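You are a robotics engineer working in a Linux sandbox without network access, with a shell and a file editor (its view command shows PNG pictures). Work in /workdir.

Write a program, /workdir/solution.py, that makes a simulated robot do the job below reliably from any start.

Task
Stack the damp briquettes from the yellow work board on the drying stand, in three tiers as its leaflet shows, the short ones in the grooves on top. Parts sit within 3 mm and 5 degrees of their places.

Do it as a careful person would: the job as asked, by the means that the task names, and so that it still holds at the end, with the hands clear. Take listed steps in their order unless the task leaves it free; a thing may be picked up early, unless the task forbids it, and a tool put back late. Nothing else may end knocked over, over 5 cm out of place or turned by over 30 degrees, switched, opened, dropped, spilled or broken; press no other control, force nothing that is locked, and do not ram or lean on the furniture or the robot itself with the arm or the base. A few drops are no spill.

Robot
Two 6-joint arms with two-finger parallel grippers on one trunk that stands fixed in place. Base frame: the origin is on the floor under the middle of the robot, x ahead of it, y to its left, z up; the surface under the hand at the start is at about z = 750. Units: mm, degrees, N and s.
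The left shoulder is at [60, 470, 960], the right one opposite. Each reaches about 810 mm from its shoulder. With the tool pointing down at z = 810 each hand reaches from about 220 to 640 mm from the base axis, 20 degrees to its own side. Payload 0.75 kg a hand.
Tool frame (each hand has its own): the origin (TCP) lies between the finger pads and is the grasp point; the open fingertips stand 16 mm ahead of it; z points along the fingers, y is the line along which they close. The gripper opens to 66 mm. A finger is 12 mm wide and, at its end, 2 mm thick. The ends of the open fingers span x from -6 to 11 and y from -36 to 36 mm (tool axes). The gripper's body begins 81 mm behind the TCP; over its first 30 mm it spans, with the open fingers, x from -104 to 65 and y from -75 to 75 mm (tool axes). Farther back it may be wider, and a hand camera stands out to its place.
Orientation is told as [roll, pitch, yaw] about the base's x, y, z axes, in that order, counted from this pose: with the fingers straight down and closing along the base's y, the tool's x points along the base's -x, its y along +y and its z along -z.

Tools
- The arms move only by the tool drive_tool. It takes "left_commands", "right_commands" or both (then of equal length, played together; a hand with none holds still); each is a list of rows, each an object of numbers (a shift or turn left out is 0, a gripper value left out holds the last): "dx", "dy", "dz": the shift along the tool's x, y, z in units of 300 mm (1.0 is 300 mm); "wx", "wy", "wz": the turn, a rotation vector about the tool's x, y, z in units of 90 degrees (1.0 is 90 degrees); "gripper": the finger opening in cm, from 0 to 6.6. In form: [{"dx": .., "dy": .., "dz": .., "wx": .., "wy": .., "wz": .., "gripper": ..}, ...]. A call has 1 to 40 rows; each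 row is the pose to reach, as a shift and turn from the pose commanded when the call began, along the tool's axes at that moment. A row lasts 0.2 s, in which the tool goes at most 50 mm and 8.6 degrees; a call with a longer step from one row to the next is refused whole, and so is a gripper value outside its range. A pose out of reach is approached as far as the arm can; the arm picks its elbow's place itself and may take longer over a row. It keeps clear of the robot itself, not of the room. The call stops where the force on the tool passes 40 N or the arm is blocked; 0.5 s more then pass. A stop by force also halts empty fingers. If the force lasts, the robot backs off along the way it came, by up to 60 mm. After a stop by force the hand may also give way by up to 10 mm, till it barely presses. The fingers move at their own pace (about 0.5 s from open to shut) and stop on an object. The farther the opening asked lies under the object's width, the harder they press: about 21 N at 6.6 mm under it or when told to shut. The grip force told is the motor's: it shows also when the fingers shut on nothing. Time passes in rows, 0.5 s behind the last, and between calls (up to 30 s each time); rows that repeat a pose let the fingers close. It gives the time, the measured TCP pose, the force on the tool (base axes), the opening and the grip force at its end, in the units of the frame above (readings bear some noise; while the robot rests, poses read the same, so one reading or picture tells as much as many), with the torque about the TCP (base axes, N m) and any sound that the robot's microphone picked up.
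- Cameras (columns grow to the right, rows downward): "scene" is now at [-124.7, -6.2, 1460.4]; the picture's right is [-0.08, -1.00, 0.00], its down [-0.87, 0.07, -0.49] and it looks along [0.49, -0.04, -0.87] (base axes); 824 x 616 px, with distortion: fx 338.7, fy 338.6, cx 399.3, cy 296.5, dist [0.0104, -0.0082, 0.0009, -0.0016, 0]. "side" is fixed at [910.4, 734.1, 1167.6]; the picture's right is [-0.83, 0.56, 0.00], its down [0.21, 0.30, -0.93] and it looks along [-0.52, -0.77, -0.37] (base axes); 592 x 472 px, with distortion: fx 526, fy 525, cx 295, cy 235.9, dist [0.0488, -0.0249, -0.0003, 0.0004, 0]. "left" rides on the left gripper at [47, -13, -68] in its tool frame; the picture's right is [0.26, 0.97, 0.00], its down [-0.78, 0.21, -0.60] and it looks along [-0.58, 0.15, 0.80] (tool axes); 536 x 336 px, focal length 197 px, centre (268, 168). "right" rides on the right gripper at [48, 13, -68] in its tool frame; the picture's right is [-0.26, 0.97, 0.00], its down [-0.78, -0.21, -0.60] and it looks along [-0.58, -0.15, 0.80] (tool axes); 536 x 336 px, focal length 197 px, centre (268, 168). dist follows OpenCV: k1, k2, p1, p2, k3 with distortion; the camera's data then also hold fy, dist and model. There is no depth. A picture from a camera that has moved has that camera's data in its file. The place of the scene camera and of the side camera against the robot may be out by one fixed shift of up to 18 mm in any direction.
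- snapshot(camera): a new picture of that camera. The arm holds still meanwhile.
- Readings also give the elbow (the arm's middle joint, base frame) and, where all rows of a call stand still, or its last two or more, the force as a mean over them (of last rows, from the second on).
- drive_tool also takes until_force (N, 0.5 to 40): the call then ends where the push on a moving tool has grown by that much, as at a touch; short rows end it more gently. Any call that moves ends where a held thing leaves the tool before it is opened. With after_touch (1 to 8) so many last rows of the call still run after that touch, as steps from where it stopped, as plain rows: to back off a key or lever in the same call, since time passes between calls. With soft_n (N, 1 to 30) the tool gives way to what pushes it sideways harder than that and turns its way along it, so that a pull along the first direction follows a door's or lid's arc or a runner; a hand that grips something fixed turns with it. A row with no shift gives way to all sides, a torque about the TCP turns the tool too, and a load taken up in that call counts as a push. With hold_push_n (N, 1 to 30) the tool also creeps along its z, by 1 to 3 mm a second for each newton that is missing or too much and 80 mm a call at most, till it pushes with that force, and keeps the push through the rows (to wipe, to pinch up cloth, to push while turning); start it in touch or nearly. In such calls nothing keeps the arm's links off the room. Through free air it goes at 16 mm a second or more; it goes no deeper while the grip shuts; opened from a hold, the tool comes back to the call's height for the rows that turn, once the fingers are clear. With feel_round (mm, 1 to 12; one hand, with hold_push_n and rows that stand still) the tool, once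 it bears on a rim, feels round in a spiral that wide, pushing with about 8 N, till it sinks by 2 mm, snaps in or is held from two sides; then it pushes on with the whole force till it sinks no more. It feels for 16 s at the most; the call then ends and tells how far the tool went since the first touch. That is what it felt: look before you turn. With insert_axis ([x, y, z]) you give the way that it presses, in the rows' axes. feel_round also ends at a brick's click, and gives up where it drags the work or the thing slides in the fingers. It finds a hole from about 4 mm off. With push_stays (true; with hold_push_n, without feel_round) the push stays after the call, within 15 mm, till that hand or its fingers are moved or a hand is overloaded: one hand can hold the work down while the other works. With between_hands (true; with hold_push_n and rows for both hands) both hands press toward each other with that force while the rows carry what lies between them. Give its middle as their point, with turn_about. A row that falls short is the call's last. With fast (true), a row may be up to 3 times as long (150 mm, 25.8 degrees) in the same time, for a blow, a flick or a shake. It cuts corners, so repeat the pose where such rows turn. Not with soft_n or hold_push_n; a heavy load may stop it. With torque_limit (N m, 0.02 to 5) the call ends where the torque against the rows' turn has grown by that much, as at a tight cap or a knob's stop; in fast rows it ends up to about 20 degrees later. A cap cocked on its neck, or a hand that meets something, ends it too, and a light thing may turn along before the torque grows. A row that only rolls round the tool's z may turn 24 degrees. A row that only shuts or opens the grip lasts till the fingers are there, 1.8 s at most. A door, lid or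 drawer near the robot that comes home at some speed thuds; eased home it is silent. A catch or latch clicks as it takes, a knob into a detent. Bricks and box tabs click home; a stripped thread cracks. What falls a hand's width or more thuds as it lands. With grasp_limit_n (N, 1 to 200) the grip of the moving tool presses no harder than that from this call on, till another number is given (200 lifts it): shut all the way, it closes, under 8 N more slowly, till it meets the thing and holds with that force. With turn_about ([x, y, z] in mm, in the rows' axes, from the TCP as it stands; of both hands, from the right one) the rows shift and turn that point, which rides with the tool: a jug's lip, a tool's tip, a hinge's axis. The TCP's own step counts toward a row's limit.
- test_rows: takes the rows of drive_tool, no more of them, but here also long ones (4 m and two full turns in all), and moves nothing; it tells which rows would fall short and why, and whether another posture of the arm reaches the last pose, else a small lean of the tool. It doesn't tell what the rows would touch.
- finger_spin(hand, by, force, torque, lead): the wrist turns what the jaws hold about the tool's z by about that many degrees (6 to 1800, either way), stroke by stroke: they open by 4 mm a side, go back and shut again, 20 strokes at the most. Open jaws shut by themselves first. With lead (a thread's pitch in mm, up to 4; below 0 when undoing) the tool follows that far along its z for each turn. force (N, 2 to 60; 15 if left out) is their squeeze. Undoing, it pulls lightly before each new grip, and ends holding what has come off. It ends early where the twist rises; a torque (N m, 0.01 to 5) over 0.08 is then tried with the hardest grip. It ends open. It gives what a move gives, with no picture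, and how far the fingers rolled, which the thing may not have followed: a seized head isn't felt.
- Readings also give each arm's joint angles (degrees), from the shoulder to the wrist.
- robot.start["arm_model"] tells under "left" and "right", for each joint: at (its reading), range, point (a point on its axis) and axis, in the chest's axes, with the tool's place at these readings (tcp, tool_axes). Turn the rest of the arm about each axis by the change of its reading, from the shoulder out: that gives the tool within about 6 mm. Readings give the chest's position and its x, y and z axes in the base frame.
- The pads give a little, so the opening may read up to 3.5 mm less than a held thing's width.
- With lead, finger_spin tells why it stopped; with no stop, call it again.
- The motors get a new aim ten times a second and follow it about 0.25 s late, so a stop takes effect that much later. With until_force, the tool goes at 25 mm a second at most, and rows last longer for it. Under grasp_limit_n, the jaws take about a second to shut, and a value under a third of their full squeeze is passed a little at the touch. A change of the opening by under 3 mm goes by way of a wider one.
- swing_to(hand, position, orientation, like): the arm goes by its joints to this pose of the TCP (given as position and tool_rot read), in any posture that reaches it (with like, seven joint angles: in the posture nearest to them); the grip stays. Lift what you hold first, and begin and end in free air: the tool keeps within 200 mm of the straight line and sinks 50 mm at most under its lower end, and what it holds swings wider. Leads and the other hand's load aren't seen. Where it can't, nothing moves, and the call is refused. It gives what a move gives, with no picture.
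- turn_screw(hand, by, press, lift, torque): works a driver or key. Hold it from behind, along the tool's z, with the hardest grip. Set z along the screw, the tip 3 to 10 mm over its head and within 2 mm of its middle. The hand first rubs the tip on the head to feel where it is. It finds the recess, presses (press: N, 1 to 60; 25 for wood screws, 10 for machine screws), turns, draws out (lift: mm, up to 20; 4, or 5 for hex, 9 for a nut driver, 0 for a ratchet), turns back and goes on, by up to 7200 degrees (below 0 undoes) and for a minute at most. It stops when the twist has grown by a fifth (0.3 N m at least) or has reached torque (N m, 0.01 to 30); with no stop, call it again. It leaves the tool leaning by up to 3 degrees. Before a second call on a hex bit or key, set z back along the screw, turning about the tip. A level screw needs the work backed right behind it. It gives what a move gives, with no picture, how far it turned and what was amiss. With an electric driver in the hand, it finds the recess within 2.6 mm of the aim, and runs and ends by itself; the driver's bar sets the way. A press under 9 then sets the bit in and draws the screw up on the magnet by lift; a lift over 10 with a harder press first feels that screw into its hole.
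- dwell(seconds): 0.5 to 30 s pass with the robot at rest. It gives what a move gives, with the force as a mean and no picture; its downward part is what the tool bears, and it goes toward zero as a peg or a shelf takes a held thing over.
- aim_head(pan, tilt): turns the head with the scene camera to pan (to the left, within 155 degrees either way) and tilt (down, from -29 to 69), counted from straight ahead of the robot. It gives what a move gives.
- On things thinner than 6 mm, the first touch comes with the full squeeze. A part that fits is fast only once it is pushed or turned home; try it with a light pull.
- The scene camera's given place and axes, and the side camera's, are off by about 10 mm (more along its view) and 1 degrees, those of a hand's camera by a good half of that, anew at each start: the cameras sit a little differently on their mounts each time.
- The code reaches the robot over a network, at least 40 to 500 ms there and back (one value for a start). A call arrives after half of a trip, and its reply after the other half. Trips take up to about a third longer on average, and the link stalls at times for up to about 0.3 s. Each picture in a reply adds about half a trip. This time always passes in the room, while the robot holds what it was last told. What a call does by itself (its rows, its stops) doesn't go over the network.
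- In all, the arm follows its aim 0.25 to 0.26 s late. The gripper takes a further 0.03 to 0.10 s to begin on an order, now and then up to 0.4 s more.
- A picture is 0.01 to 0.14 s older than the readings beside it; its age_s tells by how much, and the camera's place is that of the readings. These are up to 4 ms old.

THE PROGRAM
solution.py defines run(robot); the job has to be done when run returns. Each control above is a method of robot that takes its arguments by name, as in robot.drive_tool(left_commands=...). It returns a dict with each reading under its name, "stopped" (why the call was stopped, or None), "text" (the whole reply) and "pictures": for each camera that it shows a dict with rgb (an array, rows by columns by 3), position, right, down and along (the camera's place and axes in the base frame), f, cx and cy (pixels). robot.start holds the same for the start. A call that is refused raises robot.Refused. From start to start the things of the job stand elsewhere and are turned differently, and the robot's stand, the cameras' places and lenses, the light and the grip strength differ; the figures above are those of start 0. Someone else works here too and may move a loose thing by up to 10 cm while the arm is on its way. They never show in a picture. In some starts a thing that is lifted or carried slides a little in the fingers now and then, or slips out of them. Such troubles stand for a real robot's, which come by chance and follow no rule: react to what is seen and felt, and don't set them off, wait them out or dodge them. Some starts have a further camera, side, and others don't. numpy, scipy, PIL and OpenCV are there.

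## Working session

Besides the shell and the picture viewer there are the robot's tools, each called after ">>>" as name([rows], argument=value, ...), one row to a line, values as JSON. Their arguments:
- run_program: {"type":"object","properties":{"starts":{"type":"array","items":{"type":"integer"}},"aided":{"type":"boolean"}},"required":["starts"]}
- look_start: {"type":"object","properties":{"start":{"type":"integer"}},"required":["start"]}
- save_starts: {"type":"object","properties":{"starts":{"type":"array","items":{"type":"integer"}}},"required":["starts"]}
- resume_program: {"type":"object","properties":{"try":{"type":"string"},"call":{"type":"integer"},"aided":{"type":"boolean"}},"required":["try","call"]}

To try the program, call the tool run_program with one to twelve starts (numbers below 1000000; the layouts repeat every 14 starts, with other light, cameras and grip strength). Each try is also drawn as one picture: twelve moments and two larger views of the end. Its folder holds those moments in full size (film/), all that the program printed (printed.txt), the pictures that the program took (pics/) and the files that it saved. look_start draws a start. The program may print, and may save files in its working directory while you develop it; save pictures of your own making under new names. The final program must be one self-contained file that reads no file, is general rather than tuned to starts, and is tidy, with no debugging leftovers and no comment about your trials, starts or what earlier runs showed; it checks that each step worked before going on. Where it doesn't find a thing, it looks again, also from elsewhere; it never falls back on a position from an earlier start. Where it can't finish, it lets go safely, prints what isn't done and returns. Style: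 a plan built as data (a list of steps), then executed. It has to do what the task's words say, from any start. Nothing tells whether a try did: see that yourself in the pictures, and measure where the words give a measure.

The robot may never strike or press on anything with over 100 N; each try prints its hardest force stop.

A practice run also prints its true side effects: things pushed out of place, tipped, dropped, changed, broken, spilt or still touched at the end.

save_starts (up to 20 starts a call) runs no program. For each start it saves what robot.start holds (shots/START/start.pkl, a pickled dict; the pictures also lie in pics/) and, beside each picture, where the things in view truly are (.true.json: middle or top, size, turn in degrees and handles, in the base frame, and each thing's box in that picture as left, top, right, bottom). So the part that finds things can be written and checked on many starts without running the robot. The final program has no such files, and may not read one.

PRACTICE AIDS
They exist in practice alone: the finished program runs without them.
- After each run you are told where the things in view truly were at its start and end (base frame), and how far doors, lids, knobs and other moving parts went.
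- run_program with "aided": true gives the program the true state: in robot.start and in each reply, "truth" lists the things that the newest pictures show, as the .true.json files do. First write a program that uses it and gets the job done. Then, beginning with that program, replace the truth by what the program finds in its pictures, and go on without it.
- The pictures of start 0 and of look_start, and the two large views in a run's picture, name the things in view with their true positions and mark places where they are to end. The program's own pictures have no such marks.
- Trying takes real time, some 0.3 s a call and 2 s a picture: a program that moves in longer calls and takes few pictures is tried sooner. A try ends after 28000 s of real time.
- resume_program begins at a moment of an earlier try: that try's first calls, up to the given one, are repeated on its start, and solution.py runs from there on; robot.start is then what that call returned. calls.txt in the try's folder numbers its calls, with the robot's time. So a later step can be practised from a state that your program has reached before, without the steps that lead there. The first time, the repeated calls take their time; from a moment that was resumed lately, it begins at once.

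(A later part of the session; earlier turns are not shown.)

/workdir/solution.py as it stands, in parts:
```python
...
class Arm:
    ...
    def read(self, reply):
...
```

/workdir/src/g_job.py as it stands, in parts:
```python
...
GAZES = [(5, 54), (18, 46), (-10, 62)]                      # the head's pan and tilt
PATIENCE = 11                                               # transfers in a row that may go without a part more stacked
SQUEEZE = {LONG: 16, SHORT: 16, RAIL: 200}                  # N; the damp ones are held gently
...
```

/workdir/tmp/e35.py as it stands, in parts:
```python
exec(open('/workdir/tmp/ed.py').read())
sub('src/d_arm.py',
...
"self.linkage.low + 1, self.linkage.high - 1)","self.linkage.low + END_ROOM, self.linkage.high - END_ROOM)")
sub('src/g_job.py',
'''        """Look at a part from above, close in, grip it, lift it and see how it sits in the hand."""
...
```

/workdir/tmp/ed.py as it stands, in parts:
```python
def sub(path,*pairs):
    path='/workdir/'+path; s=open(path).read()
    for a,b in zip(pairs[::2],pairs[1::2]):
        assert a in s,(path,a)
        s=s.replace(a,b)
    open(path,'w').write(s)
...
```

```bash
cd /workdir; cat src/c_view.py
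```

```text
# ---------------------------------------------------------------- pictures, and fitting shapes to them

TINT = np.array([(0, 0), (0.05, 0.13), (0.19, 0.12), (-0.11, -0.20), (-0.02, -0.01),    # each material's
                 (0.07, 0.28), (0.40, 0.11), (0.02, 0.0)])                              # (r - g, g - b) / brightness


def tint_of(rgb):
    total = rgb.sum(-1, keepdims=True) + 25
    return (rgb[..., :2] - rgb[..., 1:]) / total


class View:
    """A picture without distortion, and the pose of its camera (x right, y down, z ahead)."""

    def __init__(self, picture):
        rgb = np.asarray(picture["rgb"], np.float32)
        self.f = np.array([picture["f"], picture.get("fy", picture["f"])], float)
        self.centre = np.array([picture["cx"], picture["cy"]], float) - 0.5
        if picture.get("dist") is not None:
            K = np.array([[self.f[0], 0, self.centre[0]], [0, self.f[1], self.centre[1]], [0, 0, 1]])
            rgb = cv2.undistort(rgb, K, np.asarray(picture["dist"], float))
        self.rgb = cv2.GaussianBlur(rgb, (0, 0), 0.7)
        self.limits, self.white = np.array(rgb.shape[1::-1]) - 1, np.percentile(self.rgb.max(-1), 90)
        axes = Rotation.from_matrix(np.array([picture[k] for k in ("right", "down", "along")]).T)
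        self.pose = pose(picture["position"], axes.as_matrix())

    def project(self, points):
        local = apply(inverse(self.pose), points)
        return local[..., :2] / np.maximum(local[..., 2:], 1.0) * self.f + self.centre

    def rays(self, pixels):
        flat = (np.asarray(pixels, float) - self.centre) / self.f
        return unit(np.c_[flat, np.ones(len(flat))]) @ self.pose[:3, :3].T

    def shows(self, pixels, border=0):
        return ((pixels >= border) & (pixels <= self.limits - border)).all(-1)

    def sample(self, image, pixels):
        if not pixels.size:
            return np.zeros(pixels.shape[:-1] + image.shape[2:])
        pixels = pixels.astype(np.float32)
        return cv2.remap(image, pixels[..., 0], pixels[..., 1], cv2.INTER_LINEAR, borderMode=cv2.BORDER_REPLICATE)

    def onto(self, pixels, height):
        """The points at that height which show at these pixels."""
        rays = self.rays(pixels)
        return self.pose[:3, 3] + rays * (height - self.pose[2, 3]) / rays[:, 2:]

    def likeness(self, material):
        """For each pixel, from -1 to 1: does it show this material? WHITE and COAL differ in brightness."""
        tint, light = tint_of(self.rgb), self.rgb.max(-1) / self.white
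        rivals = {BLUE, YELLOW, ORANGE} if material == COAL else {BLUE, YELLOW, ORANGE, WOOD, COAL}
        own = COAL if material == WHITE else material
        gaps = [np.linalg.norm(tint - TINT[m], axis=-1) for m in [own] + list(rivals - {own})]
        like = np.clip((np.min(gaps[1:], axis=0) - gaps[0]) / 0.04 + (material == COAL) * 0.8, -1, 1)
        if own == COAL:
            like = np.minimum(like, np.clip((light - 0.5) * (12 if material == WHITE else -12), -1, 1))
        return like.astype(np.float32)

    def outline(self, shape, place, border=4):
        """The patch of pixels that a shape would cover, and the column and row where the patch begins."""
        pieces = [np.clip(self.project(apply(place, s.corners)), -600, 1400) for s in shape.solids]
        low = np.floor(np.vstack(pieces).min(0)).astype(int) - border
        patch = np.zeros(np.ceil(np.vstack(pieces).max(0) - low).astype(int)[::-1] + border + 1, np.uint8)
        for corners in pieces:
            cv2.fillConvexPoly(patch, cv2.convexHull(np.round((corners - low) * 8).astype(np.int32)), 1, shift=3)
        return cv2.erode(patch, np.ones((2, 2), np.uint8)), low

    def cast(self, bodies, pixels):
        """What the bodies would show at these pixels: distance, material, face normal, body number."""
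        rays, n = self.rays(pixels), len(pixels)
        distance, material = np.full(n, np.inf), np.zeros(n, int)
        normal, owner = np.zeros((n, 3)), np.full(n, -1)
        for number, body in enumerate(bodies):
            axes = body.pose[:3, :3]
            origin, local = (self.pose[:3, 3] - body.at) @ axes, rays @ axes
            hull = body.shape.hull
            near = np.arange(n)
            if hull.distance(origin[None])[0] > 0:
                near = np.flatnonzero(hull.hit(origin, local)[0] < distance)
            for solid in body.shape.solids if len(near) else ():
                reach, face = solid.hit(origin, local[near])
                first = reach < distance[near]
                i = near[first]
                distance[i], material[i], owner[i] = reach[first], solid.material, number
                normal[i] = solid.planes[face[first], :3] @ axes.T
        return distance, material, normal, owner


Edges = namedtuple("Edges", "body row point pixel across sides")


def visible_edges(view, bodies, wanted, pitch=4):
    """Points on those edges of the wanted bodies that should show in the picture."""
    eye, found = view.pose[:3, 3], []
    for number, body in enumerate(bodies):
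        if body not in wanted:
            continue
        edges = body.shape.edges
        sight = apply(inverse(body.pose), eye) - edges[:, :3]
        left, right = (sight * edges[:, 6:9]).sum(1) > 0, (sight * edges[:, 9:12]).sum(1) > 0
        rows = np.flatnonzero(np.where(edges[:, 12] > 0, left != right, left | right))
        points = apply(body.pose, edges[rows, :3])
        pixels = view.project(points)
        along = view.project(points + 0.5 * edges[rows, 3:6] @ body.pose[:3, :3].T) - pixels
        across = unit(along)[:, ::-1] * (1, -1)
        good = view.shows(pixels, 3) & ((points - eye) @ view.pose[:3, 2] > 15)
        slant = np.round(np.arctan2(along[:, 1], along[:, 0]) % np.pi / 0.8)
        cells = np.round(pixels / pitch) @ (8.0, 8000.0) + slant
        keep = np.flatnonzero(good)[np.unique(cells[good], return_index=True)[1]]
        found.append((np.full(len(keep), number), rows[keep], points[keep], pixels[keep], across[keep]))
    number, rows, points, pixels, across = (np.concatenate(column) for column in zip(*found))
    probes = pixels[:, None] + across[:, None] * np.array([-2.5, -0.6, 0.6, 2.5])[:, None]
    distance, material, normal, owner = (a.reshape(len(pixels), 4, *a.shape[1:])
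                                         for a in view.cast(bodies, probes.reshape(-1, 2)))
    own_distance = np.linalg.norm(points - eye, axis=1)[:, None]
    hidden = (distance < own_distance - 8 - own_distance / 50)[:, 1:3]
    own = ((owner == number[:, None])[:, 1:3] & ~hidden).any(1) & ~hidden.any(1)
    plain = (material[:, 0] == material[:, 1]) & (material[:, 2] == material[:, 3])
    sides = material[:, 1:3]
    faint = (sides == WOOD).all(1) & ((normal[:, 1] * normal[:, 2]).sum(1) < 0.9)
    faint |= (sides == COAL).all(1) & (owner[:, 1] != owner[:, 2])
    lit = view.sample(view.rgb, probes).max((1, 2)) > view.white / 12
    of_finger = np.array([b.shape.solids[0].material == FINGER for b in bodies])[number]
    usable = np.where(of_finger, (sides == FINGER).any(1), ~np.isin(sides, (NOTHING, FINGER)).any(1))
    keep = own & plain & usable & lit & ((sides[:, 0] != sides[:, 1]) | faint)
    return Edges(number[keep], rows[keep], points[keep], pixels[keep], across[keep], sides[keep])


def edge_evidence(view, edges, span):
    """Across each edge point: how much each pixel looks like that edge, and where the edge then lies."""
    offsets = np.arange(-span - 3, span + 4)
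    pixels = edges.pixel[:, None] + edges.across[:, None] * offsets[:, None]
    rgb = view.sample(view.rgb, pixels)
    tint = tint_of(rgb)

    def rise(a):
        return (a[:, 4:-2] + a[:, 5:-1] - a[:, 2:-4] - a[:, 1:-5]) / 2

    before, after = edges.sides.T
    expected = TINT[after] - TINT[before]
    strength = (rise(tint) * expected[:, None]).sum(-1) / ((expected ** 2).sum(1)[:, None] + 1e-9)
    middle = (tint[:, 5:-1] + tint[:, 1:-5] - (TINT[after] + TINT[before])[:, None]) / 2
    strength *= np.exp(-(middle ** 2).sum(-1) / (2 * 0.11 ** 2))
    any_change = np.minimum(np.hypot(rise(np.log(rgb.sum(-1) + 30)) * 1.5, np.linalg.norm(rise(tint), axis=-1) * 3), 0.35)
    strength = np.maximum(strength, any_change * ((before == after) | (before == WOOD) | (after == WOOD))[:, None])
    light = rgb.max(-1) / view.white + 0.01
    coloured = np.linalg.norm(tint - TINT[COAL], axis=-1) / (0.075 + 0.008 / light)
    for material, unlike in ((COAL, np.maximum(coloured, light / 0.55)), (FINGER, (light / 0.42) ** 2)):
        outward = (before == material) * 1.0 - (after == material)
        change = rise(np.log(unlike.clip(0.6, 1.8))) * outward[:, None]
        strength[outward != 0] = np.maximum(change, strength * (material == COAL))[outward != 0]
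    strength = np.tanh(np.maximum(strength, 0) * 1.5) * view.shows(pixels, 1)[:, 3:-3]

    contrast = rgb[:, 6:] - rgb[:, :-6]
    slopes = np.stack([((rgb[:, k + 1:rgb.shape[1] - 5 + k] - rgb[:, k:rgb.shape[1] - 6 + k]) * contrast).sum(-1)
                       for k in range(6)], -1)
    slopes = np.maximum(slopes, 0) ** 2 + 1e-6
    exact = offsets[3:-3] + slopes @ (np.arange(6) - 2.5) / slopes.sum(-1)
    return strength, exact


def pixel_rates(view, edges, frame):
    """How far each edge point moves across itself for each mm and degree of a step in that frame."""
    local = apply(inverse(view.pose), edges.point)
    lateral = edges.across * view.f / local[:, 2:]
    pull = np.c_[lateral, -(lateral * local[:, :2]).sum(1) / local[:, 2]] @ view.pose[:3, :3].T @ frame[:3, :3]
    return np.c_[pull, np.radians(np.cross(apply(inverse(frame), edges.point), pull))]


def best_guess(strength, rates, span, tries=1500):
    """The step (in standard deviations), of many drawn at random, that lays the most edge points on edges."""
    rng, lines = np.random.default_rng(0), np.arange(len(rates))[:, None]
    mean = np.zeros(6)
    for shrink, blur in ((1.0, max(3.0, span / 7)), (0.4, max(2.0, span / 14)), (0.15, 1.2)):
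        wide = cv2.GaussianBlur(strength.astype(np.float32), (0, 1), blur)
        steps = mean + shrink * rng.standard_normal((tries, 6))
        steps[0] = mean
        index = np.round(rates @ steps.T).astype(int) + span
        score = (wide[lines, np.clip(index, 0, 2 * span)] * (np.abs(index - span) <= span)).mean(0)
        mean = steps[np.argmax(score * np.exp(-0.01 * (steps ** 2).sum(1)))]
    return mean


def align(view, bodies, doubt, pivot):
    """The rough step of the camera, in the frame pivot, that lays the bodies' coloured areas on their colours."""
    pixels = np.mgrid[0:view.limits[0]:9, 0:view.limits[1]:9].reshape(2, -1).T
    distance, material, _, _ = view.cast(bodies, pixels)
    areas = [(view.likeness(m) * (view.likeness(COAL) < 0),
              view.pose[:3, 3] + view.rays(pixels[material == m]) * distance[material == m, None])
             for m in (BLUE, WOOD, YELLOW, ORANGE) if (material == m).any()]
    rng, root = np.random.default_rng(0), np.linalg.cholesky(doubt)
    mean, spread = np.zeros(6), np.eye(6)
    for blur in (6, 5, 4, 3, 2, 2):
        draws = rng.multivariate_normal(mean, spread, 600)
        back = pivot @ inverse(step_pose(draws @ root.T)) @ inverse(pivot)
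        score = -4 * (draws ** 2).sum(1)
        for image, points in areas:
            seen = view.project(apply(back, points))
            score += (view.sample(cv2.GaussianBlur(image, (0, 0), blur), seen) * view.shows(seen)).sum(1)
        best = draws[np.argsort(-score)[:40]]
        mean, spread = best.mean(0), 1.5 * np.cov(best.T)
    return root @ mean


def fit(view, bodies, wanted, doubt=None, pivot=None, riders=(), spans=(14, 6, 4)):
    """Move the camera and the wanted bodies that have slack till their edges match the picture.

    The camera steps in the frame pivot, as far as the covariance doubt allows, and the riders go with it.
    Each wanted body is told the share of its edge points that found an edge.
    Returns the camera's step and its covariance."""
    movers = [b for b in wanted if b.slack is not None]
    roots = [np.zeros((6, 6)) if doubt is None else np.linalg.cholesky(doubt + 1e-8 * np.eye(6))]
    roots += [np.diag(b.slack) for b in movers]
    total, normal = np.zeros(6 * len(roots)), np.eye(6 * len(roots))
    pivot = view.pose if pivot is None else pivot
    for body in wanted:
        body.support, body.seen = 0.0, 0
    for span in spans:
        edges = visible_edges(view, bodies, wanted)
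        if len(edges.body) < 6:
            break
        strength, exact = edge_evidence(view, edges, span)
        rides = np.isin(edges.body, [bodies.index(b) for b in riders])
        rates = [-pixel_rates(view, edges, pivot) * ~rides[:, None]]
        rates += [pixel_rates(view, edges, b.pose @ b.pivot) * (edges.body == bodies.index(b))[:, None] for b in movers]
        rates, step = np.hstack([r @ root for r, root in zip(rates, roots)]), np.zeros(len(total))
        for block in range(0, len(total), 6) if span > 8 else ():
            part = slice(block, block + 6)
            rows = np.flatnonzero(np.abs(rates[:, part]).sum(1) > 0.3)
            if len(rows) > 5:
                moved = np.round(rates[rows] @ step).astype(int)[:, None] + np.arange(2 * span + 1)
                seen = np.take_along_axis(strength[rows], np.clip(moved, 0, 2 * span), 1)
                step[part] = best_guess(seen, rates[rows, part], span)
        offsets, lines = np.arange(-span, span + 1), np.arange(len(rates))
        for width in (3.5, 2.5, 2.0, 1.5) if span > 4 else (2.0, 1.5, 1.2):
            predicted = rates @ step
            pick = (strength ** 2 * np.exp(-(offsets - predicted[:, None]) ** 2 / (8 * width ** 2))).argmax(1)
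            wish, trust = exact[lines, pick], strength[lines, pick]
            weight = trust ** 2 / (1 + ((wish - predicted) / width) ** 2) ** 2 / 4
            normal = rates.T @ (rates * weight[:, None]) + np.eye(len(total))
            step = np.linalg.solve(normal, rates.T @ (weight * wish) - total)
        total += step
        carried = pivot @ step_pose(roots[0] @ step[:6]) @ inverse(pivot)
        view.pose, pivot = carried @ view.pose, carried @ pivot
        for body in riders:
            body.pose = carried @ body.pose
        for k, body in enumerate(movers, 1):
            body.pose = body.pose @ body.pivot @ step_pose(roots[k] @ step[6 * k:6 * k + 6]) @ inverse(body.pivot)
        matched = (trust > 0.3) & (np.abs(wish - rates @ step) < 2)
        for body in wanted:
            votes = (edges.body == bodies.index(body)) * np.where(edges.sides[:, 0] == edges.sides[:, 1], 0.4, 1)
            body.seen = float(votes.sum())
            body.support = float(votes @ matched / body.seen) if body.seen else 0.0
    return roots[0] @ total[:6], roots[0] @ inverse(normal)[:6, :6] @ roots[0].T


def choose(view, bodies, part, rivals, spans=(10, 5, 4), lead=0.0):
    """Let a fitted part take the shape and pose of a rival, if the picture bears that out better by this lead."""
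    def score(body):
        return (2 * body.support - 1) * body.seen

    for rival in rivals:
        fit(view, [b for b in bodies if b is not part] + [rival], [rival], spans=spans)
    best = max(rivals, key=score)
    if score(best) > score(part) + lead:
        part.shape, part.pose, part.support, part.seen = best.shape, best.pose, best.support, best.seen
```

```bash
cd /workdir; sed -n '745,800p' runs/023_start321/log.txt | grep -v "drive\|PLACED" | cut -c1-190; grep -n "no free way" -B6 runs/023_start208/log.txt | cut -c1-200 | head -30
```

```text
587 1083   fit#445 step 0.0 -0.0 0.0 -0.0 0.0 0.0 | bo100/37 0.0s
587 1083    inhand 87/53 at -122.5 170.3 21.0 | 3.6 -0.1 8.2 axis -0.006 -1.000 -0.000 up -0.00 0.00 -1.00 w 54.4
588 1085    grip (62.4,) 62.3 0.1
590 1087   fit#446 step 0.1 0.1 0.0 0.0 -0.0 -0.0 | bo100/52 sh22/64 0.1s
592 1093 SCENE
593 1093 SURVEY [0, 0, 0] cpu 126
596 1100   fit#449 step 0.1 -0.0 -0.0 0.0 0.0 0.0 | st100/27 bo100/62 0.0s
596 1100   fit#450 step 0.0 0.0 0.0 0.0 0.0 0.0 | sh100/10 sh54/35 0.0s
596 1100 TAKE right short 446 -140 776 hd 78  z 0.20 -0.04 -0.98 grip 0.0 2.5 6.7 q 43 50 77 -14 48 64
601 1114   fit#451 step 0.1 0.1 0.1 -0.0 0.0 -0.0 | bo99/75 sh0/61 0.0s
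601 1114 PRINT outer grooves: the short briquette is not where it seemed to be
603 1121 SCENE
604 1121 SURVEY [0, 0, 0] cpu 128
607 1128   fit#457 step 0.1 0.1 -0.1 -0.0 0.0 -0.0 | st98/77 bo99/80 LO94/16 LO65/8 0.1s
612 1142   fit#458 step 0.2 -0.1 0.1 -0.0 0.1 0.0 | st100/8 bo100/97 RA89/21 0.1s
614 1145   fit#460 step -0.0 0.0 0.0 -0.0 -0.0 0.0 | bo98/66 0.0s
616 1149   fit#461 step -0.2 0.2 -0.2 0.0 0.1 -0.0 | st94/48 bo98/122 RA96/33 RA92/106 LO90/36 LO100/14 LO100/14 LO100/15 LO94/28 LO94/77 LO100/9 LO100/10 LO100/16 LO87/15 LO78/11 SH86/14 SH
616 1149   fit#462 step 0.0 0.0 0.0 0.0 0.0 0.0 | sh100/11 0.0s
616 1149 TAKE right short 258 -315 767 hd 78  z -0.20 0.04 -0.98 grip 0.0 5.0 5.1 q 29 26 126 12 39 31
620 1161   fit#463 step -0.1 -0.6 0.2 0.1 0.0 0.1 | bo100/53 sh0/62 0.0s
620 1161 PRINT outer grooves: the short briquette is not where it seemed to be
621 1165 SCENE
622 1165 SURVEY [0, 0, 0] cpu 131
624 1170   fit#469 step 0.6 -0.2 0.2 0.1 0.0 -0.0 | bo100/130 0.1s
628 1181   fit#470 step 0.2 0.0 -0.0 -0.1 0.0 0.0 | st100/11 bo100/95 0.0s
630 1184   fit#472 step -0.1 0.1 0.0 -0.0 -0.0 0.0 | bo100/66 0.0s
632 1188   fit#473 step -0.1 0.3 -0.1 0.0 0.1 -0.1 | st96/39 bo100/121 RA96/34 RA96/100 LO90/34 LO100/13 LO100/14 LO92/13 LO96/22 LO96/75 LO100/9 LO97/12 LO94/16 LO88/11 LO79/11 SH97/13 SH97
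632 1188   fit#474 step 0.0 0.0 0.0 0.0 0.0 0.0 | sh100/11 0.0s
634 1192   fit#475 step 0.0 -0.0 -0.0 -0.0 0.0 -0.0 | st100/49 bo100/40 0.1s
636 1196   fit#476 step -0.0 -0.0 0.0 0.0 -0.0 0.0 | bo100/24 0.0s
638 1200   fit#477 step -0.0 -0.1 0.1 0.0 0.0 -0.0 | st96/55 bo97/112 LO100/13 0.2s
680-518 1008 PLACED SH 0.2 -0.1 -0.8 0.2d lags -0.06 -0.22 -0.43 -0.15 -0.01 0.02 0.22 -0.11 0.02 0.00 0.39 0.20
681-520 1016     drive r 27 miss -0.6 0.3 1.3 -0.0 -0.2 -0.1 dq -92.48 -59.39 54.06 -9.21 14.32 0.89 err -0.15 -0.19 -0.10 0.13 0.14 -0.03 F 4 -2 3
682-520 1016 SCENE
683-521 1016   fit#431 step 0.0 0.0 0.0 0.0 0.0 0.0 | lo48/23 lo56/16 0.0s
684-521 1016 SURVEY [0, 1, 0] cpu 125
685-521 1016 TAKE right short 581 -240 777 hd -0  z 0.00 -0.21 -0.98 grip 0.0 2.5 6.7 q 28 70 36 -11 81 117
686:521 1016 PRINT outer grooves: the right arm has no free way
687-521 1016 SCENE
688-522 1016   fit#433 step 0.0 0.0 0.0 0.0 0.0 0.0 | lo46/24 lo62/16 0.0s
689-522 1016 SURVEY [0, 1, 0] cpu 130
690-522 1016 TAKE right short 581 -241 777 hd -0  z 0.00 -0.21 -0.98 grip 0.0 2.5 6.7 q 28 70 36 -11 81 117
691:522 1016 PRINT outer grooves: the right arm has no free way
```

```bash
cd /workdir; python3 - <<'EOF'
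exec(open('/workdir/tmp/ed.py').read())
sub('src/g_job.py',"PATIENCE = 11 ","PATIENCE = 16 ")
EOF
python3 build.py tmp/hook_side.py && python3 -c "import ast;ast.parse(open('solution.py').read())" && rm -rf src_024 && cp -r src src_024; df -h /workdir | tail -1
```

```text
1976 lines
/dev/vda        252G   15G   67G  19% /
```

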